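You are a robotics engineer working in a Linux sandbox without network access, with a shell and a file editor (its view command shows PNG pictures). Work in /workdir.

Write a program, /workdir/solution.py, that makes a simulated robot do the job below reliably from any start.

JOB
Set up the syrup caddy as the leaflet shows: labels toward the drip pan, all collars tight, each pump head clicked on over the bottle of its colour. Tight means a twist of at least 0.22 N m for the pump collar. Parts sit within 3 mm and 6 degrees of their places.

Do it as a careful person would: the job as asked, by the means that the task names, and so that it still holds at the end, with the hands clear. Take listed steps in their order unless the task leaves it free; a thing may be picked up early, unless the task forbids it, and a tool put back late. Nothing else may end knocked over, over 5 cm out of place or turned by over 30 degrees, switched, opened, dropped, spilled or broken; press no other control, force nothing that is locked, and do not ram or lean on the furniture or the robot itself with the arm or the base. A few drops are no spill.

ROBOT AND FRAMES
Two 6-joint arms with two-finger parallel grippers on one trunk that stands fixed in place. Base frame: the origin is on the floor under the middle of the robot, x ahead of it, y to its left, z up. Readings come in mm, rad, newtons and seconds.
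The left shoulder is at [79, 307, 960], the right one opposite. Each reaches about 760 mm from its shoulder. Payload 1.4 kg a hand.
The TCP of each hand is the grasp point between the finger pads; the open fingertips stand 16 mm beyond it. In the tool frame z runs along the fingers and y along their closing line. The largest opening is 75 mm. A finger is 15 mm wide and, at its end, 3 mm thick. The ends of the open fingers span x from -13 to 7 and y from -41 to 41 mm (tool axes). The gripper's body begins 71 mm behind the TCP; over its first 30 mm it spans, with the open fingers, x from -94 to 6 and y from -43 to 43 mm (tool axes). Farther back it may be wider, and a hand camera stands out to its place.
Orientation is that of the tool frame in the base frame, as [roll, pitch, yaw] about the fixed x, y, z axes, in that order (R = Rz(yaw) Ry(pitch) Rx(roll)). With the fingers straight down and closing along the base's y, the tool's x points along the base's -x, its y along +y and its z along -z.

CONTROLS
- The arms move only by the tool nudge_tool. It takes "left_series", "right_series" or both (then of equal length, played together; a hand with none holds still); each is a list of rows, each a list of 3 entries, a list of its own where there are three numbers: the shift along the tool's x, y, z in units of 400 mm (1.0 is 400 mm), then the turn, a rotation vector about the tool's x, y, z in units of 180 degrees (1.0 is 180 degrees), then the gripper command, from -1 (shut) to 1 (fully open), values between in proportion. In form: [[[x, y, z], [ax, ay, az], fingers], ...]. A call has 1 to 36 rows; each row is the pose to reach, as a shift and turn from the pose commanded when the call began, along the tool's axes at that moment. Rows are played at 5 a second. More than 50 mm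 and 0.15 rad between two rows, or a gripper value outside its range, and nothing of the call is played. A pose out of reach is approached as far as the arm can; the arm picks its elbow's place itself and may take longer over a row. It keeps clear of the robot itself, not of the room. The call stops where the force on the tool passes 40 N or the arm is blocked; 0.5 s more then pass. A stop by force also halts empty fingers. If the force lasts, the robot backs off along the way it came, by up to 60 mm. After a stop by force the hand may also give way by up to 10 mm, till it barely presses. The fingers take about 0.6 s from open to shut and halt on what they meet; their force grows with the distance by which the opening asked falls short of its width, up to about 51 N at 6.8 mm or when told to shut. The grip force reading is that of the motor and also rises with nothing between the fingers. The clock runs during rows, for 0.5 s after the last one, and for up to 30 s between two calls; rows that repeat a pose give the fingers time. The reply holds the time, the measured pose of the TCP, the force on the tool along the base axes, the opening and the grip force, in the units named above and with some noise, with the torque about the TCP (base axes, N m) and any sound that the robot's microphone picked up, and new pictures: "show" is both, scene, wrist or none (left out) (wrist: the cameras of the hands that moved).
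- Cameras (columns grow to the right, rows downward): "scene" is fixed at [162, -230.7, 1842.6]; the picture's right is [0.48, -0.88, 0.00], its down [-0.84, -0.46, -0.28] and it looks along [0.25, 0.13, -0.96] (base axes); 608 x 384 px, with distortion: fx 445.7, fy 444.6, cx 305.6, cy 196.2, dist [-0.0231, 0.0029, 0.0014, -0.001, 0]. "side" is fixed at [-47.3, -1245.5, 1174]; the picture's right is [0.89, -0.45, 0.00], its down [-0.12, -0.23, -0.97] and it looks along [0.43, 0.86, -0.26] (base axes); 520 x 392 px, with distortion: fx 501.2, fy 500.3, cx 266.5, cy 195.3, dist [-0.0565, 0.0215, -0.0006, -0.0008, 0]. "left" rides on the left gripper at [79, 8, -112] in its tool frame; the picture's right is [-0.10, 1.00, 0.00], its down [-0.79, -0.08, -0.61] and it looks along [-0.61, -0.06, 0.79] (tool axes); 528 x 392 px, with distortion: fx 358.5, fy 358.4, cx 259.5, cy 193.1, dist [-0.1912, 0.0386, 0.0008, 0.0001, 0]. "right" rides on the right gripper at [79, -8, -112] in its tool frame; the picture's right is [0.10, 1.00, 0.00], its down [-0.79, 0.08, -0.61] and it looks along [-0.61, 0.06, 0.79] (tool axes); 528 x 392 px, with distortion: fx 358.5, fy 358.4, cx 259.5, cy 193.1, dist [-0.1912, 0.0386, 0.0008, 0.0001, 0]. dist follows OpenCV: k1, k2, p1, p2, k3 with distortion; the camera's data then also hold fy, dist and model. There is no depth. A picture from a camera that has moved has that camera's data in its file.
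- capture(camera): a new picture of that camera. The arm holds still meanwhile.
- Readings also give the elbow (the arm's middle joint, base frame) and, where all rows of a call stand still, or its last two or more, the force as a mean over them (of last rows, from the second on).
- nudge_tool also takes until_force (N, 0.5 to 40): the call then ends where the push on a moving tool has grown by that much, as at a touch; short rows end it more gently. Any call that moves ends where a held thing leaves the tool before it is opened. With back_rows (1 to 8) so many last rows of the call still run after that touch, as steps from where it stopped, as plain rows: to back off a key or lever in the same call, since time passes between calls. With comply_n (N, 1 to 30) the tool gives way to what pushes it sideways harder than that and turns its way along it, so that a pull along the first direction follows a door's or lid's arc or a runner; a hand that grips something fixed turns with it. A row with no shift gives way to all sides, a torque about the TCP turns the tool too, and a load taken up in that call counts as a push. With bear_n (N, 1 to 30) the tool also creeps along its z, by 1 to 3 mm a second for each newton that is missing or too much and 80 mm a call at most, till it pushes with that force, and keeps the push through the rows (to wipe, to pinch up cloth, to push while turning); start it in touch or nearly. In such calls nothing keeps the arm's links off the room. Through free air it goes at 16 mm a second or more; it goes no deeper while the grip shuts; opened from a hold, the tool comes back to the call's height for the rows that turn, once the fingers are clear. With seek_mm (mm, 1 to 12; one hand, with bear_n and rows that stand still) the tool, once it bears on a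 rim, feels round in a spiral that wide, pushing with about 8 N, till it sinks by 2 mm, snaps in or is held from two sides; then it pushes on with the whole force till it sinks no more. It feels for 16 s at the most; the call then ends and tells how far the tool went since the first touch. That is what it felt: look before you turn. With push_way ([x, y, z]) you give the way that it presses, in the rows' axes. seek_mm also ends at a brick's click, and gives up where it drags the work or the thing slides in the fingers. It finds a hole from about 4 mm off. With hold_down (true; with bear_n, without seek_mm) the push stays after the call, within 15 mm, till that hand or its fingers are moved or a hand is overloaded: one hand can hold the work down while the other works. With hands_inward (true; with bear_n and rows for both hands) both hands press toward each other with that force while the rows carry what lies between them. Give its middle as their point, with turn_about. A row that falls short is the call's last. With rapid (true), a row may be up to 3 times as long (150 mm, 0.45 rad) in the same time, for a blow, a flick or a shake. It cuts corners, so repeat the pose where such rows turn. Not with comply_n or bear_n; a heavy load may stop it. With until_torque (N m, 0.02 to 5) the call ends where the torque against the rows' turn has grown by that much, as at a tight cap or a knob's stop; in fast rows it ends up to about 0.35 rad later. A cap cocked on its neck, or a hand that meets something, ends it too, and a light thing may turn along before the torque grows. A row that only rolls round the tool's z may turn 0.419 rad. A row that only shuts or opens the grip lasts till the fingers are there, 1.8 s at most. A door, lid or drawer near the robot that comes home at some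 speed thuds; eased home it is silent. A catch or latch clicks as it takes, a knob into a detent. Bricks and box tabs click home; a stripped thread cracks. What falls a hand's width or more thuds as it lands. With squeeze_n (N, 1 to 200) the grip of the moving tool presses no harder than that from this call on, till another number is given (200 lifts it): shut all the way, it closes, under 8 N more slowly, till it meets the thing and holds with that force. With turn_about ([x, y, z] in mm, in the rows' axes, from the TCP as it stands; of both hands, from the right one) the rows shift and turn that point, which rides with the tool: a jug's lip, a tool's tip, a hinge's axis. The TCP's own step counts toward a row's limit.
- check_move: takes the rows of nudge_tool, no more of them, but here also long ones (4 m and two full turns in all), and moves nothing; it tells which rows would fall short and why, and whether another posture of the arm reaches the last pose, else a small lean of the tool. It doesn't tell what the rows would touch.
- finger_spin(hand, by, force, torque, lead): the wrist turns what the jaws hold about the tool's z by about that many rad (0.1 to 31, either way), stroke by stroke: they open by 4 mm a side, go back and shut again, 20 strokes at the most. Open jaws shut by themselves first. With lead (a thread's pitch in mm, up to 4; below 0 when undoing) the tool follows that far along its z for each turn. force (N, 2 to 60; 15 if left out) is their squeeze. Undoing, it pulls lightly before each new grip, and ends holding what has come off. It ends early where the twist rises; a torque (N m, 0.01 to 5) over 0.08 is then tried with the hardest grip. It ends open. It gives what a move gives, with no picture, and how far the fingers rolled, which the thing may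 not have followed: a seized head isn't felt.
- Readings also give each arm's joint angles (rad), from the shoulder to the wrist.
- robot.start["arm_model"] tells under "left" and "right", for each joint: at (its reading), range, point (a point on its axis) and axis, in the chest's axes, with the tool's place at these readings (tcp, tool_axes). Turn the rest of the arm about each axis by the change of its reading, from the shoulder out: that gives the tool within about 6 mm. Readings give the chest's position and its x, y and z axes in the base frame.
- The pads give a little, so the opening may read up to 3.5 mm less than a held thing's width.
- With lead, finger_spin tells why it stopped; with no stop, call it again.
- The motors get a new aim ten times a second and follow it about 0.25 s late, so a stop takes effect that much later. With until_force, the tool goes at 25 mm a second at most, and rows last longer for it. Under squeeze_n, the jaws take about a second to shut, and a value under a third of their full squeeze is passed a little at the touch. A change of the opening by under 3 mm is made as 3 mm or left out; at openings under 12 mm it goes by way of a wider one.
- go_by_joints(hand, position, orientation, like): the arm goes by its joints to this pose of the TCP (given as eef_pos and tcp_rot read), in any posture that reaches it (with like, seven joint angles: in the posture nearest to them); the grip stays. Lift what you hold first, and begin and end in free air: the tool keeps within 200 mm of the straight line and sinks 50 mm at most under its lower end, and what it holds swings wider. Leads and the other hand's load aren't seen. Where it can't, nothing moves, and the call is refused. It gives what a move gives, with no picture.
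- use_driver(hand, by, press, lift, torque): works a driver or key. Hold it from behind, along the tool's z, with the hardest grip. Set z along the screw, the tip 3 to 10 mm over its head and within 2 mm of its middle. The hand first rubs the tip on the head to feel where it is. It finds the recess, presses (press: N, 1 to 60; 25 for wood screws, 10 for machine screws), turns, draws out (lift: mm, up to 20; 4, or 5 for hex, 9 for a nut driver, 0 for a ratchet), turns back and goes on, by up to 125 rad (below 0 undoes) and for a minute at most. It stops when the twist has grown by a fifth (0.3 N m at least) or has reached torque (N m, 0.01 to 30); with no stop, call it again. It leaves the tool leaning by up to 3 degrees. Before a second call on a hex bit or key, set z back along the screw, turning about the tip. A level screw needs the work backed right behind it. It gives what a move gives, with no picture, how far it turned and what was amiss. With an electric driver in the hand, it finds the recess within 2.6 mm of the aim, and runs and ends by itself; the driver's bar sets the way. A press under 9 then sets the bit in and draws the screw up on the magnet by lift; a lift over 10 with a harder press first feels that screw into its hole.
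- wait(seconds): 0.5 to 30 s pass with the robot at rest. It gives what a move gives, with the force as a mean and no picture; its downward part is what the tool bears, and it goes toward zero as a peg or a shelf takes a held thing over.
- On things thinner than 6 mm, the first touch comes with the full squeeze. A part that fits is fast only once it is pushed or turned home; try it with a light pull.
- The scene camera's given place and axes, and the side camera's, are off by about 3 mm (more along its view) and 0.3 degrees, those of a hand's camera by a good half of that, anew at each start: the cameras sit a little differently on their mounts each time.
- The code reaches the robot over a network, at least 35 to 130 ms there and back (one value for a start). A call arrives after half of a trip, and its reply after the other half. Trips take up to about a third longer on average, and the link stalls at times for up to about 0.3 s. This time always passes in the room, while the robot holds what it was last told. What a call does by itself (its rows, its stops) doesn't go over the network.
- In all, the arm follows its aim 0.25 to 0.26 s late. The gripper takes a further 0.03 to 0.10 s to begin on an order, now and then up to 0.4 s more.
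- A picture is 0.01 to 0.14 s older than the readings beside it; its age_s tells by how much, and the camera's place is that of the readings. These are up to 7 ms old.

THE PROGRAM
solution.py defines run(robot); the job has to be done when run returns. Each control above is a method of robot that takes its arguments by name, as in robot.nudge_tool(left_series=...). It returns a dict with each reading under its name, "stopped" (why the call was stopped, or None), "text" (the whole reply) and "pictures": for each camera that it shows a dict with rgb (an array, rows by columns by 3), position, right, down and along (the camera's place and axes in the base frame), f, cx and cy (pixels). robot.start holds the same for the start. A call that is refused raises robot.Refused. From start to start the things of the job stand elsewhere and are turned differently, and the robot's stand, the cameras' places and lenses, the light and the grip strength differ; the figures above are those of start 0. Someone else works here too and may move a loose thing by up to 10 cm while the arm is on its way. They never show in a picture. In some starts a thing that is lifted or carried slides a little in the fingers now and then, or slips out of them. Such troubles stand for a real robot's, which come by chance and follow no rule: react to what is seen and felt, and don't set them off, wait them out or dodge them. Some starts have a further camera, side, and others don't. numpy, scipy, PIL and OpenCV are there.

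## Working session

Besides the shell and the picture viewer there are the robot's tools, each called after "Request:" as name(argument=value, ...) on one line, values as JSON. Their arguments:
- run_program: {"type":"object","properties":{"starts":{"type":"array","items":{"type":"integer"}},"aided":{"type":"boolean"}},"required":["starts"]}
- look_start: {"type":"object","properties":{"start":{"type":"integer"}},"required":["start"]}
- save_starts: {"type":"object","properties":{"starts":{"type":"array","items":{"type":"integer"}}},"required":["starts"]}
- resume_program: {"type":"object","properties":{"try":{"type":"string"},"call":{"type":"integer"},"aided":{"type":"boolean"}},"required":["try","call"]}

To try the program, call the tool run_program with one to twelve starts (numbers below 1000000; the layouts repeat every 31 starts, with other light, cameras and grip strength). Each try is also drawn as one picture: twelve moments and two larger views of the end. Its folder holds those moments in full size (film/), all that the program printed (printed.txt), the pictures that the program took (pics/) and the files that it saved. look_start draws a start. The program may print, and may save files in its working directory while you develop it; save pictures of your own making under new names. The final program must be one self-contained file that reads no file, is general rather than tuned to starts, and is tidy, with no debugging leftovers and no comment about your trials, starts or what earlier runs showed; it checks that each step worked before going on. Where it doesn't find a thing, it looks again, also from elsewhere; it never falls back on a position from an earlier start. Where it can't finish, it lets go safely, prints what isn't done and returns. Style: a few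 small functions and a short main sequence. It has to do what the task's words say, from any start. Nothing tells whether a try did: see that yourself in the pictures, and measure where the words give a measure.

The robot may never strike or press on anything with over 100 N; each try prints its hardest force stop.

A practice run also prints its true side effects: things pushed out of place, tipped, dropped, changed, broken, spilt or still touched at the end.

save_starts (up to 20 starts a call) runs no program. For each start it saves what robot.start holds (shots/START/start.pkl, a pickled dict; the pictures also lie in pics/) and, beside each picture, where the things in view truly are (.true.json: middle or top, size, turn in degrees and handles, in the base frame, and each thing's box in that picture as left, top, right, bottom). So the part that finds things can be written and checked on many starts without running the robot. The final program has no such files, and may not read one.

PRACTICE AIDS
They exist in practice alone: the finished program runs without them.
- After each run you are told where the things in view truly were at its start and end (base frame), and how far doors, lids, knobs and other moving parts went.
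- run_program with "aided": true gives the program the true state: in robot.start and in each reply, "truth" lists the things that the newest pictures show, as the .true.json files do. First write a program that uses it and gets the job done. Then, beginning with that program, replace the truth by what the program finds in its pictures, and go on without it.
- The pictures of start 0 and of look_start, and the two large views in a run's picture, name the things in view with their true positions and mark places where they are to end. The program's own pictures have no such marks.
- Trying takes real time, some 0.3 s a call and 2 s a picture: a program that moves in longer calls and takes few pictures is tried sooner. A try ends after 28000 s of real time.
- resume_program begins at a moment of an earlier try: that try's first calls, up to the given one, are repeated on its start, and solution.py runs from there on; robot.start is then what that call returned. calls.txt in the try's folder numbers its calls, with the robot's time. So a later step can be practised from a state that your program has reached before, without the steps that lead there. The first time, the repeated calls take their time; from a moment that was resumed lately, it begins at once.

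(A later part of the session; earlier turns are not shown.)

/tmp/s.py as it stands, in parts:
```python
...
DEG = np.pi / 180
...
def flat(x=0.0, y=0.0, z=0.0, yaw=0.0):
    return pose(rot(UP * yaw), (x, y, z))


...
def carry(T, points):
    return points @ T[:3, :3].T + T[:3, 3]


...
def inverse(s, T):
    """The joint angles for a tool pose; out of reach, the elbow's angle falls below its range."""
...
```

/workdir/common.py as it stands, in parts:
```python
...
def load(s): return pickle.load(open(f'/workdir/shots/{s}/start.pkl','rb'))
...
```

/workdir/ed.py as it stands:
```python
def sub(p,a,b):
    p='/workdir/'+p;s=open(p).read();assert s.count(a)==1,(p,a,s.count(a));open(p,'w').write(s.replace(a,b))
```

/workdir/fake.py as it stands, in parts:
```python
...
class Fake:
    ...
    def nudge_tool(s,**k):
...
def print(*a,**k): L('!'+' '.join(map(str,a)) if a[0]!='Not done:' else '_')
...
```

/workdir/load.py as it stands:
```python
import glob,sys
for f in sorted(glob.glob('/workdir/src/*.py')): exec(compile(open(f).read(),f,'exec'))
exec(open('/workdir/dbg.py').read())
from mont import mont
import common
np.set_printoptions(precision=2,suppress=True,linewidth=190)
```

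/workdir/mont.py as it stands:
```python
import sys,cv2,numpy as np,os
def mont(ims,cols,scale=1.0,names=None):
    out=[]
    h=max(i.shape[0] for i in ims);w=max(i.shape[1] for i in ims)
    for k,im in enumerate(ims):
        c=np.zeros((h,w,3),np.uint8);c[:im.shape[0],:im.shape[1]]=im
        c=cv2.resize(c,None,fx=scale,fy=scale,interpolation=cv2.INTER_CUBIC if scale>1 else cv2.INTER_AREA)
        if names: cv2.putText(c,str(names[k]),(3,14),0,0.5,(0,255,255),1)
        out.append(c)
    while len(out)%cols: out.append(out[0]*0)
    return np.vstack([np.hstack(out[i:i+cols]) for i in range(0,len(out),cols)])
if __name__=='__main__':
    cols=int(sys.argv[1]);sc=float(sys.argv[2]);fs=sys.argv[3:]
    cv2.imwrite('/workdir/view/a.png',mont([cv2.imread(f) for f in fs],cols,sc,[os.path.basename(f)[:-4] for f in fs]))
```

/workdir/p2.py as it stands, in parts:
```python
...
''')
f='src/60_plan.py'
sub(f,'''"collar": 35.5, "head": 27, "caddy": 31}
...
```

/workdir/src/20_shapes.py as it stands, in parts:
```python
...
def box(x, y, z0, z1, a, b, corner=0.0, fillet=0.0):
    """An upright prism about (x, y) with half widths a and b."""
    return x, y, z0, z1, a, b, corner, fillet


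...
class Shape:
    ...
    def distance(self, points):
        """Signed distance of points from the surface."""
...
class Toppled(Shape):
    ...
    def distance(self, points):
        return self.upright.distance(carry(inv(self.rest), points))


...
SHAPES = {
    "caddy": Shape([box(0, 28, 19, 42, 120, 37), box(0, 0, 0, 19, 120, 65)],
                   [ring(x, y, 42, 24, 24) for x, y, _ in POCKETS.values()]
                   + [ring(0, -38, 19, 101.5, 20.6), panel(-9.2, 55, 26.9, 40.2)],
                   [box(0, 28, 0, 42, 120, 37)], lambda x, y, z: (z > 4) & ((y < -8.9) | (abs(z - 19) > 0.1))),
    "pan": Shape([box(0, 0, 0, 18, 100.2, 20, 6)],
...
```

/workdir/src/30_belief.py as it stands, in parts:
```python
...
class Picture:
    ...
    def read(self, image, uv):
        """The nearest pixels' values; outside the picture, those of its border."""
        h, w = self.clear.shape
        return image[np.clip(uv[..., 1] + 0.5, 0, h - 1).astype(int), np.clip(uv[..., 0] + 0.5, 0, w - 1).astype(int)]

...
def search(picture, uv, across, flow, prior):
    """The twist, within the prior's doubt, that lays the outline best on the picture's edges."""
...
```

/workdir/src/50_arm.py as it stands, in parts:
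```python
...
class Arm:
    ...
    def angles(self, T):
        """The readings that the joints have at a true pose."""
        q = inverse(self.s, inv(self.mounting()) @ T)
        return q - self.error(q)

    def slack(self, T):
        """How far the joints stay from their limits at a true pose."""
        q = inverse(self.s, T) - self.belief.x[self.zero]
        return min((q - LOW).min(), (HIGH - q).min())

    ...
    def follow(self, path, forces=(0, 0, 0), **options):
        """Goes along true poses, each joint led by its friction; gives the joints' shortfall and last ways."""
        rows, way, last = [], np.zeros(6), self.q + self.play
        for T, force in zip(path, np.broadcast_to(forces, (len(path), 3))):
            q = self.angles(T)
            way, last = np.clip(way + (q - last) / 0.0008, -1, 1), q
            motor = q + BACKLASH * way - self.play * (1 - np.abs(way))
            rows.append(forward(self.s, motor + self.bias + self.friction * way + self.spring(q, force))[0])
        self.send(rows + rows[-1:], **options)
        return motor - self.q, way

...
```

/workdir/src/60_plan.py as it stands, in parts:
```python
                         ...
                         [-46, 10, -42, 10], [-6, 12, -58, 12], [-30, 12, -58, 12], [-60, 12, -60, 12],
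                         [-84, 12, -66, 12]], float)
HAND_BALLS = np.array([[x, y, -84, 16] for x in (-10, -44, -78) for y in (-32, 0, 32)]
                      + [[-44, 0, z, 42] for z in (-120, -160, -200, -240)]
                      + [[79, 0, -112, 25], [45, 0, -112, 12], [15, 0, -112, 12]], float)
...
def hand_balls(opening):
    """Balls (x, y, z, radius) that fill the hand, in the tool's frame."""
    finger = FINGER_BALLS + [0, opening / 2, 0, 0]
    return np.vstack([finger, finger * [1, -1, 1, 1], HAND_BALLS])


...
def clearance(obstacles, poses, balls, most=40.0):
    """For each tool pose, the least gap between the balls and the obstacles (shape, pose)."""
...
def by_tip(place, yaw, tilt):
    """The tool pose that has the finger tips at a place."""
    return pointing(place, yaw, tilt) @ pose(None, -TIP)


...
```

View /workdir/view/a.png

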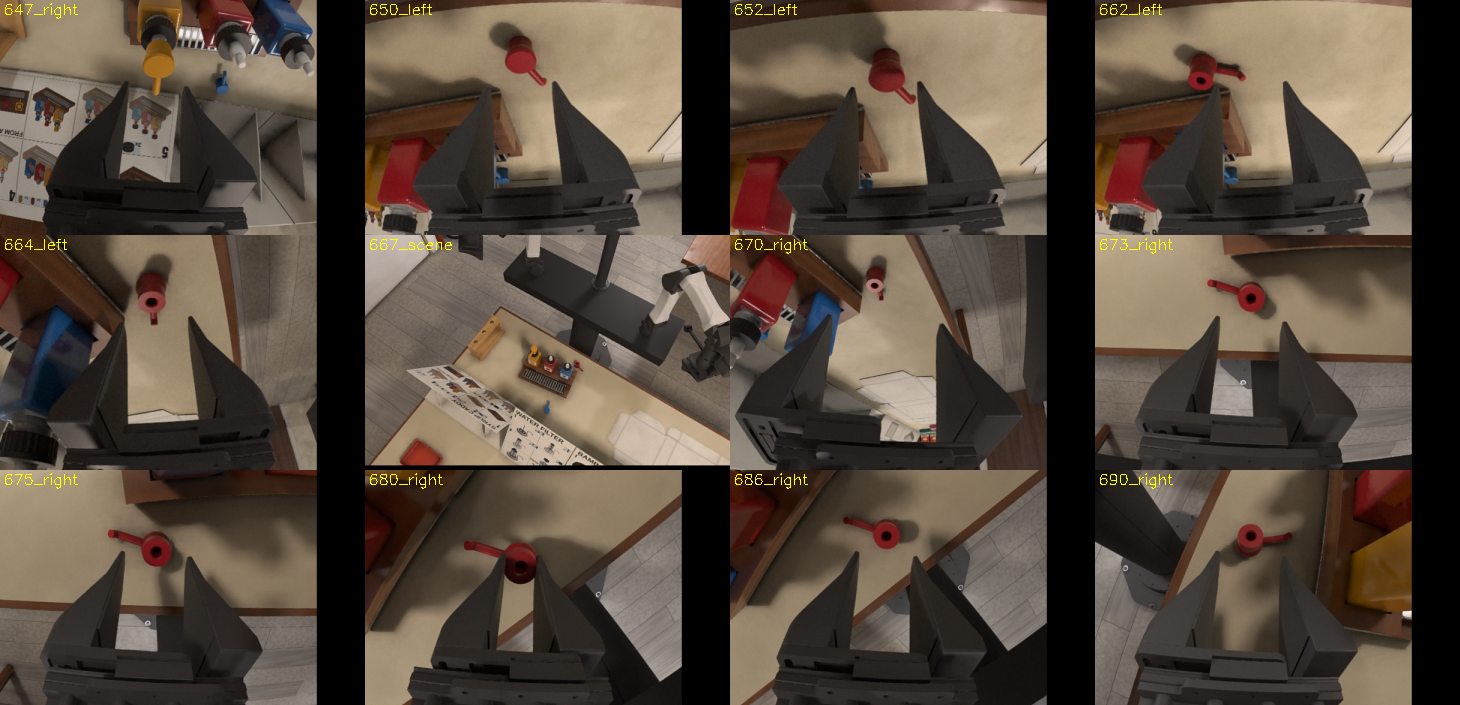

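```bash
cd /workdir && cat > t76.py <<'EOF'
import glob
for f in sorted(glob.glob('src/[1-7]*.py')): exec(open(f).read())
spout=Shape([box(0, -27, 16.7, 22.9, 3.1, 12, 3.1, 3.1), box(0, -39, 12, 20, 2, 2, 2)])
# exact finger surface points: polygon in x,z ; inner face y=opening/2, outer by thickness
poly=np.array([[6,16],[-4,16],[-50,-35],[-94,-58],[6,-58]],float)
pts=np.array([[x,z] for x in np.arange(-94,6.1,1.) for z in np.arange(-58,16.1,1.) if cv2.pointPolygonTest(poly.astype(np.float32),(float(x),float(z)),False)>=0])
th=np.interp(pts[:,1],[-55,-7,16],[25,7,3])
def fingers(o):
    P=np.vstack([np.c_[pts[:,0],o/2+k*th,pts[:,1]] for k in (0,.5,1)])
    return np.vstack([P,P*[1,-1,1]])
for yaw in (90,270,60,240):
    print('yaw',yaw)
    for o in (43,27):
        print('  open',o,[round(float(spout.distance(carry(by_tip((0,0,11),yaw*DEG,t*DEG),fingers(o))).min()),1) for t in range(0,55,5)])
EOF
python t76.py; cat runs/030_start215/pics/652_left.json | head -c 600
```

```text
yaw 90
  open 43 [22.1, 21.7, 21.2, 20.7, 20.2, 19.7, 19.3, 18.9, 18.6, 18.5, 18.4]
  open 27 [15.7, 15.1, 14.5, 13.8, 13.1, 12.4, 11.8, 11.2, 10.8, 10.5, 10.4]
yaw 270
  open 43 [18.8, 19.1, 19.5, 20.0, 20.6, 21.1, 21.7, 22.3, 22.8, 23.3, 23.5]
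  open 27 [11.1, 11.5, 12.1, 12.8, 13.6, 14.4, 15.2, 16.0, 16.7, 17.3, 17.6]
yaw 60
  open 43 [13.3, 12.8, 12.2, 11.6, 11.0, 10.4, 9.6, 8.7, 7.7, 6.5, 5.1]
  open 27 [8.5, 7.7, 6.9, 5.9, 5.0, 4.0, 3.0, 2.2, 1.3, 0.3, -0.9]
yaw 240
  open 43 [8.3, 9.2, 10.0, 10.8, 11.5, 12.2, 12.9, 13.6, 14.2, 14.8, 15.2]
  open 27 [1.7, 2.6, 3.6, 4.7, 5.8, 6.9, 7.9, 8.8, 9.7, 10.5, 11.0]
{"position": [209.2, 163.9, 881.7], "right": [0.1401, 0.9901, 0.0027], "down": [0.5824, -0.0846, 0.8085], "along": [0.8007, -0.1118, -0.5886], "f": 358.5, "cx": 259.5, "cy": 193.1, "fy": 358.4, "dist": [-0.1912, 0.0386, 0.0008, 0.0001, 0], "model": "radial", "age_s": 0.04}
```

```bash
cd /workdir && cat > solution.py <<'EOF'
import numpy as np
def show(tag,r):
    t=[x for x in r.get('truth',[]) if x['name'].startswith('red pump head')]
    print(tag,{k:r[k] for k in r if k.startswith('left_') and 'joint' not in k and 'elbow' not in k},[(x['centre'],x['yaw'],x['tilt'],x['foot_top_z']) for x in t],[l for l in r.get('text','').split('\n') if l.startswith(('heard','stopped'))])
def run(robot):
    show('start',robot.start)
    show('pic',robot.capture(camera='left'))
    z=[[0,0,0],[0,0,0]]
    show('shut',robot.nudge_tool(left_series=[z+[-1]]*2,squeeze_n=200,show='wrist'))
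    show('hold',robot.nudge_tool(left_series=[z+[-1]]*2,show='wrist'))
    show('open',robot.nudge_tool(left_series=[z+[0.15]]*2,show='wrist'))
EOF
```

```text
(no output)
```

Request:
resume_program(try="030_start215", call=596, aided=true)

```text
start 215: the program ran to its end; ended at 1191 s after 4 calls; force stops 0; side effects: none; picture: runs/031_start215/film.png
truly, at the start (base frame, mm): syrup caddy middle [544.0, -73.0, 761.0], turned 97.0 degrees; yellow syrup bottle middle [358.0, 258.0, 803.0], turned -179.0 degrees; syrup pump middle [414.0, -313.0, 819.0], turned -90.0 degrees; red syrup bottle middle [576.0, 269.0, 803.0], turned -2.0 degrees; syrup pump middle [474.0, -313.0, 819.0], turned -90.0 degrees; blue syrup bottle middle [445.0, 121.0, 803.0], turned -52.0 degrees; syrup pump middle [534.0, -313.0, 819.0], turned -90.0 degrees; steel drip pan middle [402.0, -28.0, 749.0], turned -95.0 degrees; pump collar middle [346.0, 378.0, 748.0], turned -63.0 degrees; yellow pump head middle [510.0, 324.0, 752.0], turned -30.0 degrees; pump collar middle [308.0, -8.0, 748.0], turned 127.0 degrees; red pump head middle [336.0, 164.0, 752.0], turned 123.0 degrees; pump collar middle [313.0, -141.0, 748.0], turned 60.0 degrees; blue pump head middle [587.0, 104.0, 752.0], turned -74.0 degrees; pump rack middle [474.0, -313.0, 796.0], turned 0.0 degrees; white welcome box lid flap middle [495.0, 409.0, 741.0], turned to 0.0 degrees (shut 90.0, open 0.0)
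truly, at the end (base frame, mm): syrup caddy middle [461.0, 23.0, 761.0], turned 98.0 degrees; yellow syrup bottle middle [445.0, -58.0, 815.0], turned 98.0 degrees; syrup pump middle [444.0, -57.0, 845.0], turned -50.0 degrees; red syrup bottle middle [433.0, 19.0, 815.0], turned 96.0 degrees; syrup pump middle [433.0, 19.0, 845.0], turned -53.0 degrees; blue syrup bottle middle [422.0, 96.0, 815.0], turned 99.0 degrees; syrup pump middle [423.0, 95.0, 845.0], turned -35.0 degrees; steel drip pan middle [497.0, 27.0, 761.0], turned -82.0 degrees; pump collar middle [433.0, 19.0, 876.0], turned 159.0 degrees; yellow pump head middle [459.0, -55.0, 913.0], turned 98.0 degrees; pump collar middle [422.0, 96.0, 876.0], turned 124.0 degrees; red pump head middle [312.0, 188.0, 749.0], turned -151.0 degrees; pump collar middle [445.0, -58.0, 876.0], turned -20.0 degrees; blue pump head middle [587.0, 104.0, 752.0], turned -74.0 degrees; white welcome box lid flap middle [495.0, 409.0, 741.0], turned to 0.0 degrees (shut 90.0, open 0.0); white welcome box right lid wing middle [394.0, 512.0, 741.0], turned to 0.0 degrees (shut 90.0, open 0.0)
truly, parts that move: white welcome box lid flap turns from 90 (shut) to 0 (open) degrees: 0 at the start, 0 to 0 on the way, 0 at the end; white welcome box right lid wing turns from 90 (shut) to 0 (open) degrees: 0 at the start, 0 to 0 on the way, 0 at the end; white welcome box right back ear turns from 90 (shut) to 0 (open) degrees: 0 at the start, 0 to 0 on the way, 0 at the end; white welcome box lid turns from 90 (shut) to 0 (open) degrees: 0 at the start, 0 to 0 on the way, 0 at the end
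start {'left_eef_pos': [322.6, 148.2, 779.8], 'left_tcp_rot': [-3.11, 0.299, 3.105], 'left_ft_force': [-16.8, 9.9, 24.9], 'left_moment': [-1.59, -3.08, 0.05], 'left_width': 40.9, 'left_gripper_force': 0.0} [([336.0, 164.0, 752.0], 123.0, 0, [740.0, 765.0])] []
pic {} [([336.0, 164.0, 752.0], 123.0, 0, [740.0, 765.0])] []
shut {'left_eef_pos': [334.4, 141.4, 766.0], 'left_tcp_rot': [-3.1, 0.32, 3.101], 'left_ft_force': [-0.3, -0.6, 3.3], 'left_mean force': [-4.24, 1.82, 10.13], 'left_moment': [-0.14, -0.33, 0.01], 'left_width': 0.0, 'left_gripper_force': 31.0} [([312.0, 188.0, 749.0], -151.0, 83, [728.0, 770.0])] []
hold {'left_eef_pos': [334.4, 141.5, 765.9], 'left_tcp_rot': [-3.1, 0.32, 3.101], 'left_ft_force': [-0.9, -1.1, 4.6], 'left_mean force': [-0.57, -0.77, 5.26], 'left_moment': [-0.1, -0.33, -0.03], 'left_width': 0.0, 'left_gripper_force': 30.3} [([312.0, 188.0, 749.0], -151.0, 83, [728.0, 770.0])] []
open {'left_eef_pos': [327.8, 151.2, 762.0], 'left_tcp_rot': [-3.128, 0.291, 3.114], 'left_ft_force': [-1.2, 0.5, 1.0], 'left_mean force': [-0.76, 0.82, 2.83], 'left_moment': [0.02, -0.04, 0.04], 'left_width': 43.2, 'left_gripper_force': 0.0} [([312.0, 188.0, 749.0], -151.0, 83, [728.0, 770.0])] []
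```

```bash
cd /workdir && ls runs/031_start215/pics runs/031_start215/film; python mont.py 3 0.9 $(ls runs/031_start215/pics/*.png | tail -6); cat > t77.py <<'EOF'
import glob
for f in sorted(glob.glob('src/[1-7]*.py')): exec(open(f).read())
B=flat(422,96,752,99*DEG)
obs={'bottle':(SHAPES['bottle'],B),'pump':(SHAPES['pump'],B@flat(z=26)),'collar':(SHAPES['collar'],B@flat(z=116)),'caddy':(SHAPES['caddy'],flat(461,23,740,98*DEG))}
H=flat(336,164,740,123*DEG)@flat(0,14.5)
print(H[:3,3])
for yaw in (90,270,60,120,240,300):
  for tilt in (5,10,15,20,25,30):
    T=H@by_tip((0,0,11),yaw*DEG,tilt*DEG)
    balls=hand_balls(43)
    g={k:round(float(clearance([v],[T],balls)[0]),1) for k,v in obs.items()}
    if yaw in(240,270,300): print(yaw,tilt,round((yaw+123+180)%360-180),g)
EOF
python t77.py
```

```text
runs/031_start215/film:
00_0s.png
01_41s.png
02_89s.png
03_130s.png
04_189s.png
05_261s.png
06_411s.png
07_567s.png
08_707s.png
09_841s.png
10_1047s.png
11_1191s.png

runs/031_start215/pics:
657_left.json
657_left.png
658_left.json
658_left.png
659_left.json
659_left.png
660_left.json
660_left.png
[323.83927676 156.10273399 740.        ]
270 5 33 {'bottle': 27.3, 'pump': 40.0, 'collar': 40.0, 'caddy': 18.4}
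270 10 33 {'bottle': 29.0, 'pump': 40.0, 'collar': 39.3, 'caddy': 20.6}
270 15 33 {'bottle': 29.7, 'pump': 40.0, 'collar': 38.3, 'caddy': 23.3}
270 20 33 {'bottle': 30.2, 'pump': 40.0, 'collar': 39.0, 'caddy': 26.2}
270 25 33 {'bottle': 30.2, 'pump': 40.0, 'collar': 40.0, 'caddy': 29.4}
270 30 33 {'bottle': 31.3, 'pump': 40.0, 'collar': 40.0, 'caddy': 32.4}
240 5 3 {'bottle': -2.7, 'pump': 18.0, 'collar': 10.1, 'caddy': 20.7}
240 10 3 {'bottle': -0.2, 'pump': 21.3, 'collar': 14.6, 'caddy': 25.4}
240 15 3 {'bottle': 4.1, 'pump': 27.0, 'collar': 20.9, 'caddy': 30.0}
240 20 3 {'bottle': 11.1, 'pump': 33.9, 'collar': 25.5, 'caddy': 34.6}
240 25 3 {'bottle': 19.8, 'pump': 40.0, 'collar': 32.3, 'caddy': 39.2}
240 30 3 {'bottle': 29.4, 'pump': 40.0, 'collar': 40.0, 'caddy': 40.0}
300 5 63 {'bottle': 37.0, 'pump': 40.0, 'collar': 40.0, 'caddy': 27.2}
300 10 63 {'bottle': 36.6, 'pump': 40.0, 'collar': 40.0, 'caddy': 27.9}
300 15 63 {'bottle': 37.5, 'pump': 40.0, 'collar': 40.0, 'caddy': 28.9}
300 20 63 {'bottle': 38.3, 'pump': 40.0, 'collar': 40.0, 'caddy': 30.1}
300 25 63 {'bottle': 37.0, 'pump': 40.0, 'collar': 40.0, 'caddy': 31.5}
300 30 63 {'bottle': 37.2, 'pump': 40.0, 'collar': 40.0, 'caddy': 31.4}
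```

View /workdir/view/a.png

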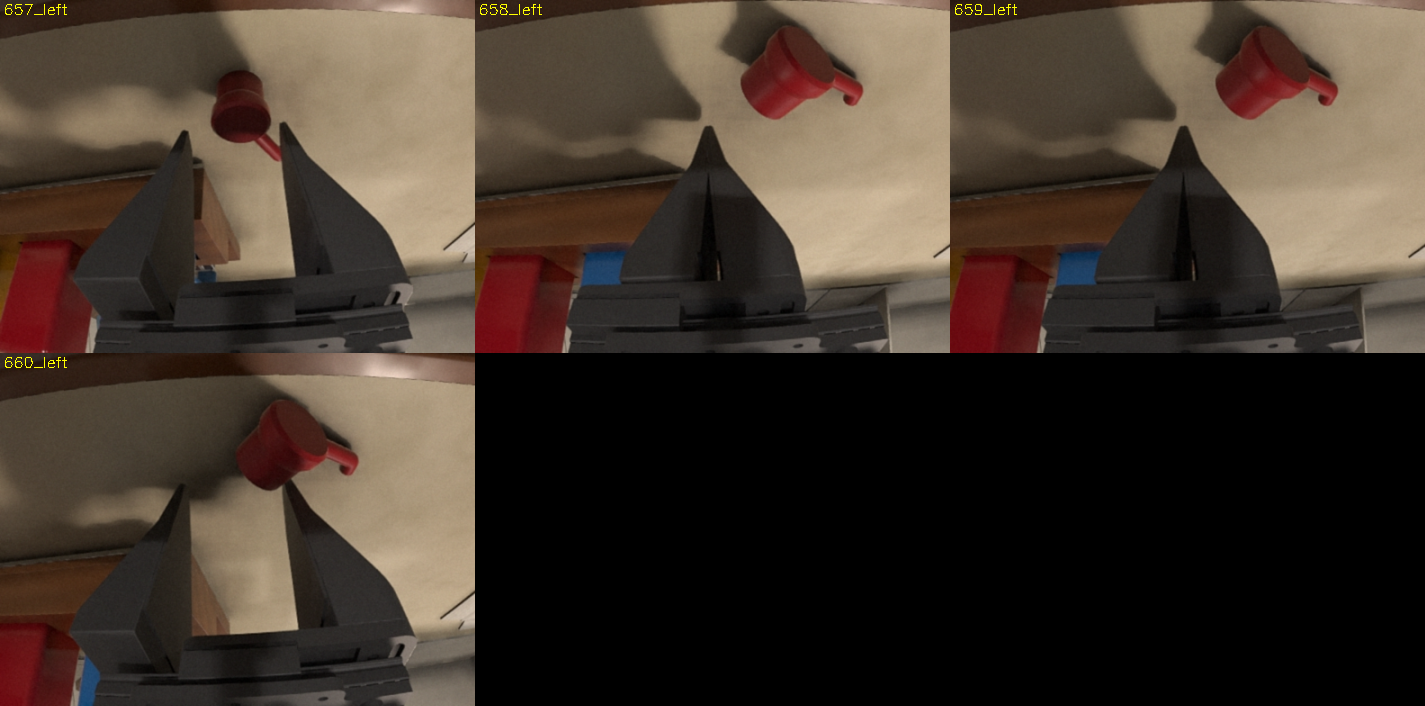

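```bash
cd /workdir && cp old/solution_030.py solution.py; grep go_by runs/030_start220/calls.txt | tr '\n' ';'; echo; sed -n '590,687p' runs/030_start220/calls.txt | awk '{printf "%s:%s%s ", $1,$2,substr($4,1,1)}'; echo; ls runs/030_start220/pics | grep png | tail -24 | tr '\n' ' '
```

```text
423 712.0 s go_by_joints;479 860.4 s go_by_joints;533 995.1 s go_by_joints;567 1051.7 s go_by_joints;612 1121.5 s go_by_joints;645 1174.2 s go_by_joints;682 1228.8 s go_by_joints;
590:1083.7n 591:1084.7n 592:1090.6n 593:1090.6c 594:1092.6n 595:1092.6c 596:1094.8n 597:1095.7n 598:1096.7n 599:1097.8n 600:1099.6n 601:1104.3n 602:1105.2n 603:1105.3c 604:1107.2n 605:1108.3n 606:1109.3n 607:1110.3n 608:1112.8n 609:1114.4n 610:1117.5n 611:1120.7n 612:1121.5g 613:1122.5n 614:1123.7n 615:1125.6n 616:1125.7c 617:1131.0n 618:1134.4n 619:1134.4c 620:1136.3n 621:1136.3c 622:1137.4n 623:1139.2n 624:1140.3n 625:1142.1n 626:1146.7n 627:1146.8c 628:1148.5n 629:1149.9n 630:1150.9n 631:1152.0n 632:1154.0n 633:1154.0c 634:1157.8n 635:1158.7n 636:1164.6n 637:1164.7c 638:1166.6n 639:1166.7c 640:1168.6n 641:1169.5n 642:1170.5n 643:1171.7n 644:1173.4n 645:1174.2g 646:1179.2n 647:1179.2c 648:1181.1n 649:1182.4n 650:1183.4n 651:1184.5n 652:1186.5n 653:1186.6c 654:1188.3n 655:1188.3c 656:1190.3n 657:1190.4c 658:1192.4n 659:1193.3n 660:1194.5n 661:1196.3n 662:1200.1n 663:1201.5n 664:1201.5c 665:1203.3n 666:1204.2n 667:1206.4n 668:1208.0n 669:1209.5n 670:1210.5n 671:1212.0n 672:1212.1c 673:1213.6n 674:1214.6n 675:1216.0n 676:1216.9n 677:1217.9n 678:1220.0n 679:1221.6n 680:1224.8n 681:1227.9n 682:1228.8g 683:1229.7n 684:1230.9n 685:1232.8n 686:1232.9c 687:1236.5n 
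609_left.png 615_left.png 629_left.png 632_left.png 634_left.png 642_left.png 648_left.png 652_right.png 654_right.png 662_right.png 675_right.png 679_left.png 681_left.png 687_left.png 693_left.png 697_right.png 699_right.png 707_right.png 713_right.png 715_right.png 717_right.png 725_right.png 733_right.png 747_right.png 
```

```bash
cd /workdir && P=runs/030_start220/pics; python mont.py 4 0.6 $P/687_left.png $P/693_left.png $P/697_right.png $P/699_right.png $P/707_right.png $P/713_right.png $P/715_right.png $P/717_right.png; for n in 697 699 707 713 715 717; do python -c "
import json;d=json.load(open('$P/${n}_right.json'));print(d['position'],d['along'],d['right'])"; done
```

```text
[327.0, 30.9, 917.3] [0.3602, 0.6885, -0.6294] [-0.8831, 0.469, 0.0076]
[333.7, 36.3, 883.9] [0.3452, 0.6841, -0.6424] [-0.8919, 0.4521, 0.0022]
[324.9, -271.4, 882.4] [-0.0249, 0.7837, -0.6207] [-0.9993, -0.002, 0.0375]
[322.0, -284.2, 917.0] [-0.0505, 0.775, -0.6299] [-0.9981, -0.0175, 0.0585]
[321.4, -285.1, 914.3] [-0.038, 0.7823, -0.6218] [-0.9992, -0.0207, 0.0351]
[319.7, -276.2, 880.4] [-0.0526, 0.7783, -0.6257] [-0.9984, -0.029, 0.0478]
```

View /workdir/view/a.png

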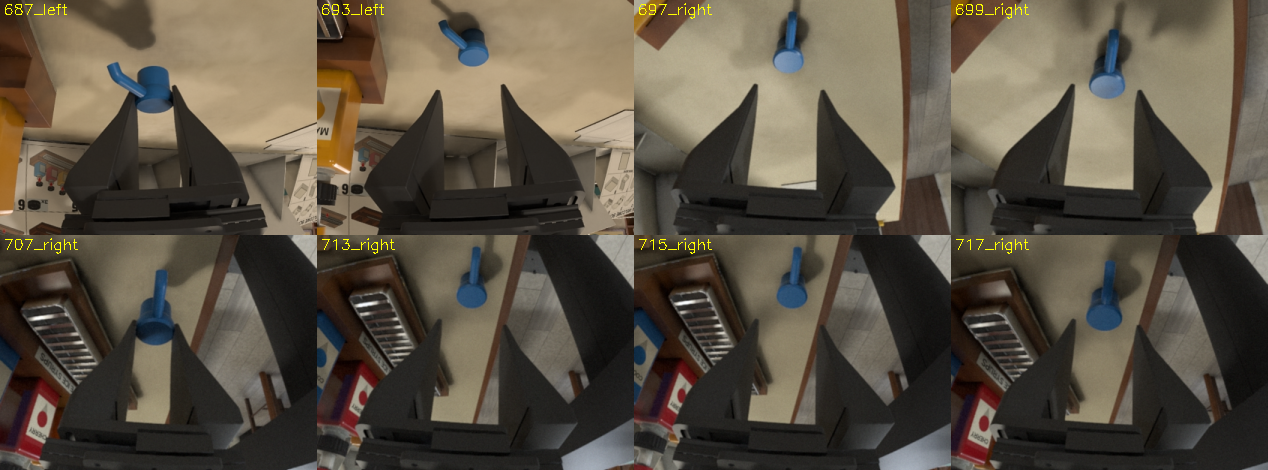

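```bash
cd /workdir && cat > solution.py <<'EOF'
import numpy as np
from scipy.spatial.transform import Rotation
def show(tag,r):
    print(tag,{k:r[k] for k in r if k.startswith('right_') and 'mean' not in k},[l for l in r.get('text','').split('\n') if l and not l.startswith(('clock','left','right_','chest','taken'))])
def run(robot):
    s=robot.start;show('start',s);print(s['left_eef_pos'],s['left_elbow'])
    R=Rotation.from_euler('xyz',s['right_tcp_rot']).as_matrix();up=R.T@[0,0,1.]
    rows=[[list(up*d/400),[0,0,0],-1] for d in (8,17,22,24,25,25)]
    print(robot.check_move(right_series=rows)['text'])
    show('lift',robot.nudge_tool(right_series=rows,show='scene'))
EOF
```

```text
(no output)
```

Request:
resume_program(try="030_start220", call=643)

```text
start 220: the program ran to its end; ended at 1173 s after 2 calls; force stops 0; side effects: sy head2 is still touched; picture: runs/032_start220/film.png
truly, at the start (base frame, mm): syrup caddy middle [531.0, -17.0, 761.0], turned -75.0 degrees; yellow syrup bottle middle [343.0, 162.0, 803.0], turned -67.0 degrees; syrup pump middle [481.0, -229.0, 819.0], turned -90.0 degrees; red syrup bottle middle [523.0, 437.0, 803.0], turned -7.0 degrees; syrup pump middle [541.0, -229.0, 819.0], turned -90.0 degrees; blue syrup bottle middle [549.0, 260.0, 803.0], turned -68.0 degrees; syrup pump middle [601.0, -229.0, 819.0], turned -90.0 degrees; steel drip pan middle [386.0, -141.0, 749.0], turned -90.0 degrees; pump collar middle [351.0, 52.0, 748.0], turned 116.0 degrees; yellow pump head middle [342.0, 468.0, 752.0], turned -91.0 degrees; pump collar middle [547.0, 342.0, 748.0], turned 31.0 degrees; red pump head middle [343.0, 265.0, 752.0], turned -102.0 degrees; pump collar middle [413.0,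 220.0, 748.0], turned 165.0 degrees; blue pump head middle [608.0, 442.0, 752.0], turned -26.0 degrees; pump rack middle [541.0, -229.0, 796.0], turned 0.0 degrees; white welcome box lid flap middle [495.0, 509.0, 741.0], turned to 0.0 degrees (shut 90.0, open 0.0)
truly, at the end (base frame, mm): syrup caddy middle [425.0, -56.0, 761.0], turned -78.0 degrees; yellow syrup bottle middle [436.0, 26.0, 815.0], turned -79.0 degrees; syrup pump middle [437.0, 26.0, 845.0], turned -59.0 degrees; red syrup bottle middle [452.0, -50.0, 815.0], turned -79.0 degrees; blue syrup bottle middle [468.0, -127.0, 815.0], turned -80.0 degrees; syrup pump middle [468.0, -127.0, 845.0], turned -69.0 degrees; steel drip pan middle [387.0, -65.0, 761.0], turned -78.0 degrees; pump collar middle [436.0, 26.0, 876.0], turned 27.0 degrees; yellow pump head middle [422.0, 23.0, 912.0], turned -78.0 degrees; pump collar middle [452.0, -50.0, 876.0], turned -34.0 degrees; red pump head middle [438.0, -53.0, 912.0], turned -78.0 degrees; pump collar middle [468.0, -127.0, 876.0], turned 107.0 degrees; blue pump head middle [371.0, 125.0, 764.0], turned -29.0 degrees; white welcome box right lid wing middle [395.0, 612.0, 741.0], turned to 0.0 degrees (shut 90.0, open 0.0); white welcome box lid flap middle [495.0, 509.0, 741.0], turned to 0.0 degrees (shut 90.0, open 0.0); white welcome box right back ear middle [385.0, 726.0, 741.0], turned to 0.0 degrees (shut 90.0, open 0.0)
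truly, parts that move: white welcome box lid flap turns from 90 (shut) to 0 (open) degrees: 0 at the start, 0 to 0 on the way, 0 at the end; white welcome box right lid wing turns from 90 (shut) to 0 (open) degrees: 0 at the start, 0 to 0 on the way, 0 at the end; white welcome box lid turns from 90 (shut) to 0 (open) degrees: 0 at the start, 0 to 0 on the way, 0 at the end; white welcome box left lid wing turns from 90 (shut) to 0 (open) degrees: 0 at the start, 0 to 0 on the way, 0 at the end; white welcome box right back ear turns from 90 (shut) to 0 (open) degrees: 0 at the start, 0 to 0 on the way, 0 at the end
start {'right_eef_pos': [379.4, 133.1, 774.4], 'right_tcp_rot': [3.114, 0.216, -2.154], 'right_ft_force': [-0.3, -0.9, 2.2], 'right_moment': [0.02, -0.01, 0.01], 'right_width': 25.6, 'right_gripper_force': 53.6, 'right_joint angles': [0.927, 1.351, 0.0, 0.459, 1.119, 1.531, -0.059], 'right_elbow': [225.8, -78.0, 1018.1]} ["right joints allow a turn about the tool's z of: [2.094, -1.92]"]
[208.1, 513.3, 1014.5] [54.9, 294.0, 1223.0]
every row is in reach
lift {'right_eef_pos': [376.2, 129.4, 786.8], 'right_tcp_rot': [3.114, 0.196, -2.154], 'right_ft_force': [0.0, -0.2, -0.9], 'right_moment': [0.02, 0.01, -0.02], 'right_width': 25.6, 'right_gripper_force': 54.3, 'right_joint angles': [0.929, 1.37, 0.0, 0.367, 1.211, 1.531, -0.059], 'right_elbow': [227.0, -77.1, 1012.2]} ["right joints allow a turn about the tool's z of: [2.094, -1.92]"]
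```

```bash
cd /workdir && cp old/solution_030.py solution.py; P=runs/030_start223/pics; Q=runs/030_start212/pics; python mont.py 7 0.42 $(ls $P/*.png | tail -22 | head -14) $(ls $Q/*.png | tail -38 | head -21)
```

```text
(no output)
```

View /workdir/view/a.png

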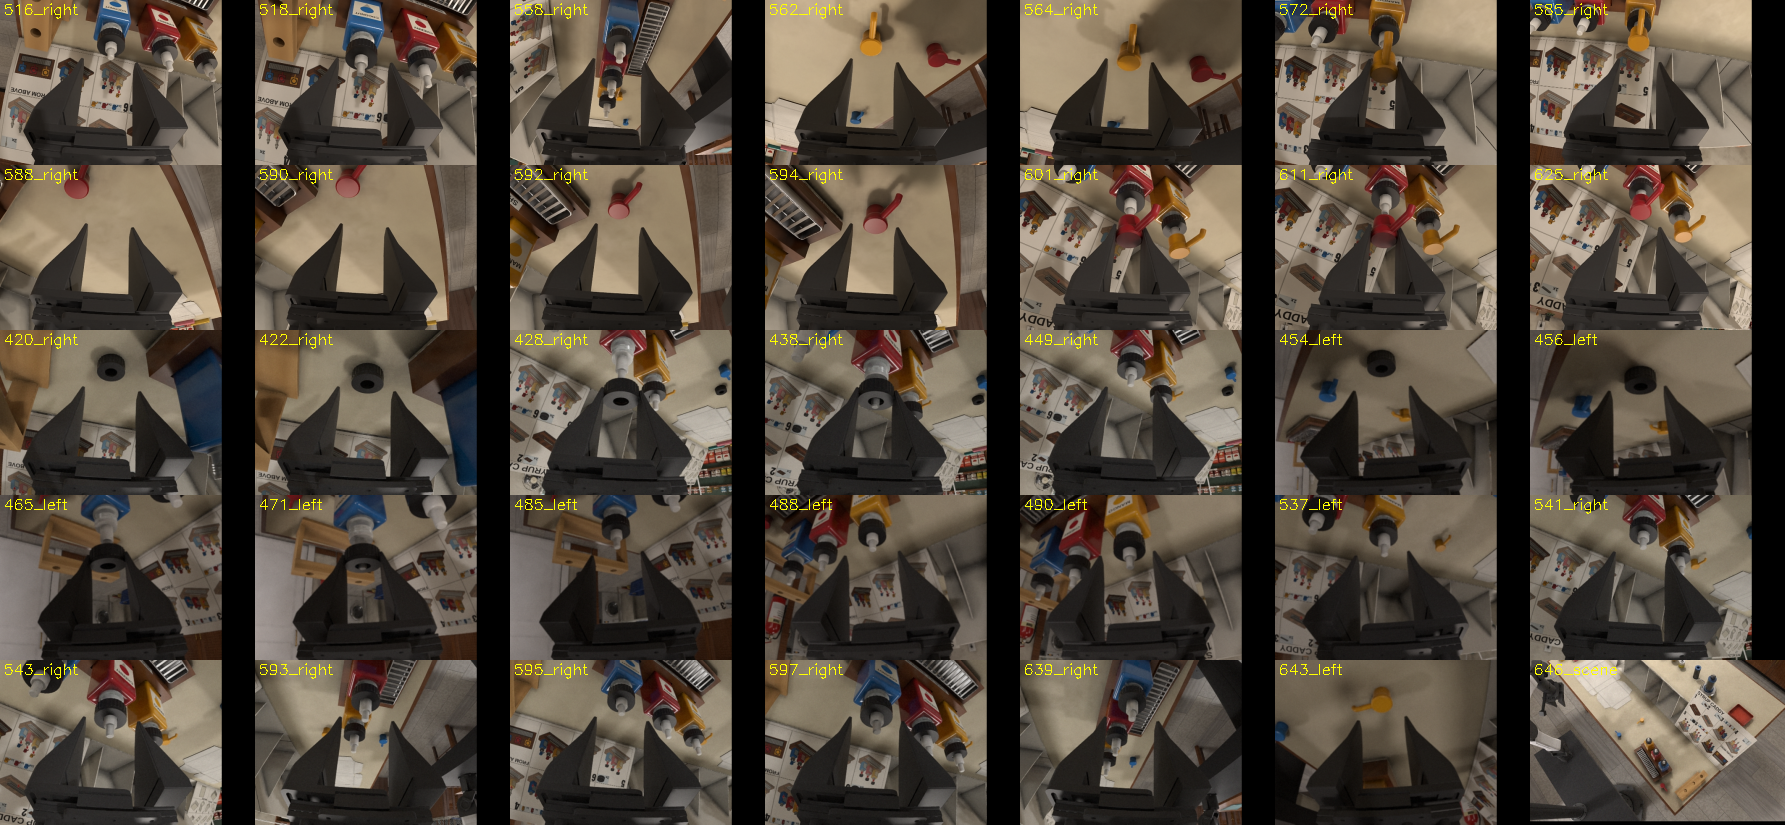

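```bash
cd /workdir && python - <<'EOF'
from ed import sub
sub('src/60_plan.py',"""                         [-84, 12, -66, 12]], float)
HAND_BALLS = np.array([[x, y, -84, 16] for x in (-10, -44, -78) for y in (-32, 0, 32)]
""","""                         [-84, 12, -66, 12], [-70, 13, -53, 11], [-89, 20, -62, 8], [1, 20, -58, 7]], float)
HAND_BALLS = np.array([[x, y, -84, 16] for x in (-10, -44, -78) for y in (-32, 0, 32)]
                      + [[x, y, z, 9] for x in (0, -88) for y in (-37, 37) for z in (-77, -96)]
""")
sub('src/50_arm.py',"""        q = inverse(self.s, T) - self.belief.x[self.zero]
        return min(""","""        q = self.angles(T)
        return min(""")
EOF
cat > t78.py <<'EOF'
import glob
for f in sorted(glob.glob('src/[1-7]*.py')): exec(open(f).read())
poly=np.array([[6,16],[-4,16],[-50,-35],[-94,-58],[-94,-71],[6,-71]],float)
pts=np.array([[x,z] for x in np.arange(-94,6.1,1.) for z in np.arange(-71,16.1,1.) if cv2.pointPolygonTest(poly.astype(np.float32),(float(x),float(z)),False)>=0])
th=np.interp(pts[:,1],[-55,-7,16],[25,7,3])
for o in (43,60):
    P=np.vstack([np.c_[pts[:,0],o/2+k*th,pts[:,1]] for k in (0,.5,1)])
    B=np.array([[x,y,z] for x in np.linspace(-94,6,26) for y in np.linspace(0,43,12) for z in np.linspace(-101,-71,9)])
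    b=hand_balls(o)
    for name,Q in (('finger',P),('body',B)):
        d=(norm(Q[:,None]-b[:,:3],axis=2)-b[:,3]).min(1)
        print(o,name,end=': ')
        for _ in range(7):
            k=d.argmax();print(Q[k].round(),round(d[k],1),end='; ');d[norm(Q-Q[k],axis=1)<16]=-9
        print()
EOF
python t78.py; python t77.py | sed -n 8,13p; grep -n "slack" fake.py
```

```text
43 finger: [-17.  22. -23.] 10.6; [-10.  30. -11.] 8.9; [-45.  46. -64.] 8.2; [  6.  22. -69.] 8.2; [-61.  22. -41.] 8.1; [-18.  46. -67.] 7.7; [-45.  22. -63.] 7.4; 
43 body: [ -94.   16. -101.] 12.1; [   6.   20. -101.] 10.1; [-26.  16. -71.] 9.9; [  6.  16. -71.] 9.9; [-94.  16. -71.] 9.1; [-62.  16. -71.] 9.1; [ -62.   43. -101.] 8.3; 
60 finger: [-17.  30. -23.] 10.6; [-44.  55. -70.] 10.6; [-18.  55. -71.] 10.0; [-10.  38. -11.] 8.9; [-61.  30. -41.] 8.1; [-45.  55. -54.] 8.0; [  6.  55. -71.] 7.8; 
60 body: [ -94.   16. -101.] 12.1; [   6.   20. -101.] 10.1; [-94.  16. -71.] 9.9; [-62.  16. -71.] 9.9; [-26.  16. -71.] 9.9; [  6.  16. -71.] 9.9; [ -62.   43. -101.] 8.3; 
240 5 3 {'bottle': -5.8, 'pump': 12.7, 'collar': 5.8, 'caddy': 20.7}
240 10 3 {'bottle': -5.0, 'pump': 16.2, 'collar': 12.2, 'caddy': 25.4}
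240 15 3 {'bottle': -1.7, 'pump': 21.3, 'collar': 17.1, 'caddy': 30.0}
240 20 3 {'bottle': 5.8, 'pump': 28.4, 'collar': 21.4, 'caddy': 34.6}
240 25 3 {'bottle': 15.1, 'pump': 35.9, 'collar': 27.4, 'caddy': 39.2}
240 30 3 {'bottle': 25.1, 'pump': 40.0, 'collar': 35.4, 'caddy': 40.0}
```

```bash
cd /workdir && python - <<'EOF'
import re,glob,numpy as np
v=[]
for f in glob.glob('runs/02[1-9]_*/say.txt'):
    for l in open(f):
        m=re.search(r'reached miss \[([^\]]*)\]',l)
        if m:
            d=np.linalg.norm([float(x) for x in m.group(1).split()]);v.append(d)
            if d>4: print(f,l.strip())
print(len(v),np.percentile(v,[50,90,99,100]))
EOF
cat both.sh; cat fake.py | cut -c1-200 | head -70
```

```text
runs/022_start96/say.txt [21 46s]   reached miss [ 2.4 -4.9  4. ]
runs/021_start73/say.txt [589 1111s]   reached miss [2.3 3.  3.3]
runs/021_start88/say.txt [609 1126s]   reached miss [-4.2 -2.7 -2.1]
runs/022_start93/say.txt [90 157s]   reached miss [-2.5 -2.4 -2.7]
runs/022_start112/say.txt [532 1025s]   reached miss [2.2 3.3 5. ]
runs/021_start79/say.txt [564 1086s]   reached miss [3.9 4.7 6.5]
844 [1.20623203 1.97002229 3.44395504 8.91908067]
#!/bin/bash
# both.sh script.py "list a" "list b"
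(OMP_NUM_THREADS=1 timeout 570 python3 $1 "$2" > /tmp/a0 2>&1 & OMP_NUM_THREADS=1 timeout 570 python3 $1 "$3" > /tmp/a1 2>&1; wait); sort -n -s /tmp/a0 /tmp/a1
"""offline logic test: kinematic robot, vision replaced by the belief itself"""
exec(open('/workdir/load.py').read())
import time,traceback
FRICTION*=1e-6;BACKLASH*=1e-6;STIFFNESS*=1e6
class Fake:
    class Refused(Exception): pass
    def __init__(s,n):
        s.start=common.load(n%31);s.st={k:v for k,v in s.start.items() if k.startswith(('left_','right_'))};s.t=0;s.pics=0;s.sq=200;s.strokes=0;s.log=[]
    def T(s,side): return pose(Rotation.from_euler('xyz',s.st[side+'_tcp_rot']).as_matrix(),s.st[side+'_eef_pos'])
    def set(s,side,T): s.st[side+'_tcp_rot']=Rotation.from_matrix(T[:3,:3]).as_euler('xyz');s.st[side+'_eef_pos']=T[:3,3]
    def go_by_joints(s,hand,position,orientation,like): s.st[hand+'_tcp_rot']=orientation;s.st[hand+'_eef_pos']=position;return dict(s.st,stopped=None)
    def nudge_tool(s,**k):
        side='left' if 'left_series' in k else 'right';rows=k[side+'_series'];T=s.T(side);s.t+=.2*len(rows)+.7
        for r in rows:
            P=T@twist(np.r_[np.array(r[0])*400,np.array(r[1])*np.pi])
            if min((inverse(SIDES[side],P)-LOW).min(),(HIGH-inverse(SIDES[side],P)).min())<0: s.log.append('REACH');break
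        s.set(side,P);g=rows[-1][2];s.sq=k.get('squeeze_n',s.sq)
        s.st[side+'_width']=(g+1)*37.5 if g>-1 else GRIP_WIDTH.get(s.aim.kind,30)-1.3
        s.st[side+'_moment']=[0,0,.5];stop=None
        if 'until_torque' in k:
            s.strokes+=abs(untwist(inv(T)@P)[5]) if len(rows)<20 else .125*len(rows)
            if s.strokes>19: s.strokes=0;stop='torque'
        return dict(s.st,stopped=stop,text='heard: snap' if 'bear_n' in k else '')
R=[None];rng=np.random.default_rng(0)
def look(c,arm):
    R[0].pics+=1;back=inv(arm.camera.pose())
    for t in c.things: t.agreement=.7
    for b in c.bottles:
        for k in range(4):
            T=back@b.pose()@quarter(k);p=carry(T,LABEL.mean(0))
            if facing(T)>.25 and abs(p[0]/p[2])<.7 and -.55<p[1]/p[2]<.25 and p[2]>0 and not any(t.shape.hides(carry(inv(t.pose())@b.pose()@quarter(k),LABEL),inv(back@t.pose())[:3,3]).mean()>.5 for t 
Cell.look=look
def survey(c):
    for a in c.arms: c.park(a)
    tr=common.truth(R[0].n%31);free=list(c.parts)
    for t in tr:
        k,col=kind_of(t)
        if k and k!='pump':
            p=next(p for p in free if (p.kind,p.colour)==(k,col));free.remove(p);T=tpose(t)
            if k=='bottle': p.true=rng.integers(4);T=T@quarter(-p.true)
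            p.put(T,spread(1,.3,.002,.01))
    if c.rack.lost:
        ps=np.array([t['centre'] for t in tr if kind_of(t)[0]=='pump']);d=ps[ps[:,0].argmax()]-ps[ps[:,0].argmin()];c.rack.put(flat(*ps[:,:2].mean(0),TABLE,np.arctan2(d[1],d[0])),np.ones(6))
    pic=Picture(R[0].start["pictures"]["scene"],c.camera);balance(pic,[]);c.low[0]=front_edge(pic);c.high[0]=c.low[0]+380
    if R[0].n>30:
        g=np.random.default_rng(R[0].n)
        for a in c.arms: c.belief.x[a.zero]=g.normal(size=6)*[.012,.012,.012,.05,.04,.05];c.park(a)
        for t in g.permutation([t for t in c.things if t.parent is None and t is not c.rack])[:3]:
            for _ in range(50):
                a=g.uniform(0,7);T=shifted(t.pose(),g.uniform(40,100)*np.array([np.cos(a),np.sin(a),0]))@flat(yaw=g.normal()*.1)
                P=carry(T,t.shape.footprint)
                if c.room(P,[(u.shape,u.pose()) for u in c.things if u is not t])>20 and P[:,1].min()>c.rack.pose()[1,3]: t.guess=T;break
    for a in c.arms:
        loose=np.array([t.pose()[:3,3] for t in c.things if t.parent is None and t is not c.rack])
        look_at(c,c.caddy.pose()[:3,3],380,[a]);look_at(c,loose[np.argsort(np.abs(loose[:,1]-300*a.s))[:4]].mean(0),320,[a])
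    c.sides=c.rack.pose()[1,3]+np.array([10,TABLE_WIDTH])
def hook(name,before=None,after=None):
    f=globals()[name]
    def g(*a,**k):
        if before: before(*a,**k)
        r=f(*a,**k)
        if after: after(r,*a,**k)
        return r
    g.__name__=name;globals()[name]=g
L=lambda x:R[0].log.append(x)
hook('reach_for',lambda c,arm,t,*a:setattr(R[0],'aim',t))
hook('pick',lambda c,t,m:L('%s:%s%d'%(t.kind[:2],m.arm.side[0],round(np.degrees(tilt_of(m.start@GRASPS[t.form][m.grip]))))+('(%d)'%m.cost if m.cost>6 else '')))
hook('set_down',lambda *a:L('v'))
hook('drag',lambda c,g:L('DRAG%s'%(g-c.caddy.pose())[:2,3].astype(int)),lambda r,c,g:L('over%d'%overreach(c,c.caddy.pose())))
hook('strokes',None,lambda r,*a:L('T%s%d/%d'%(r[0].side[0],np.degrees(r[1])+.5,np.degrees(r[2][0]-r[2][-1]))))
```

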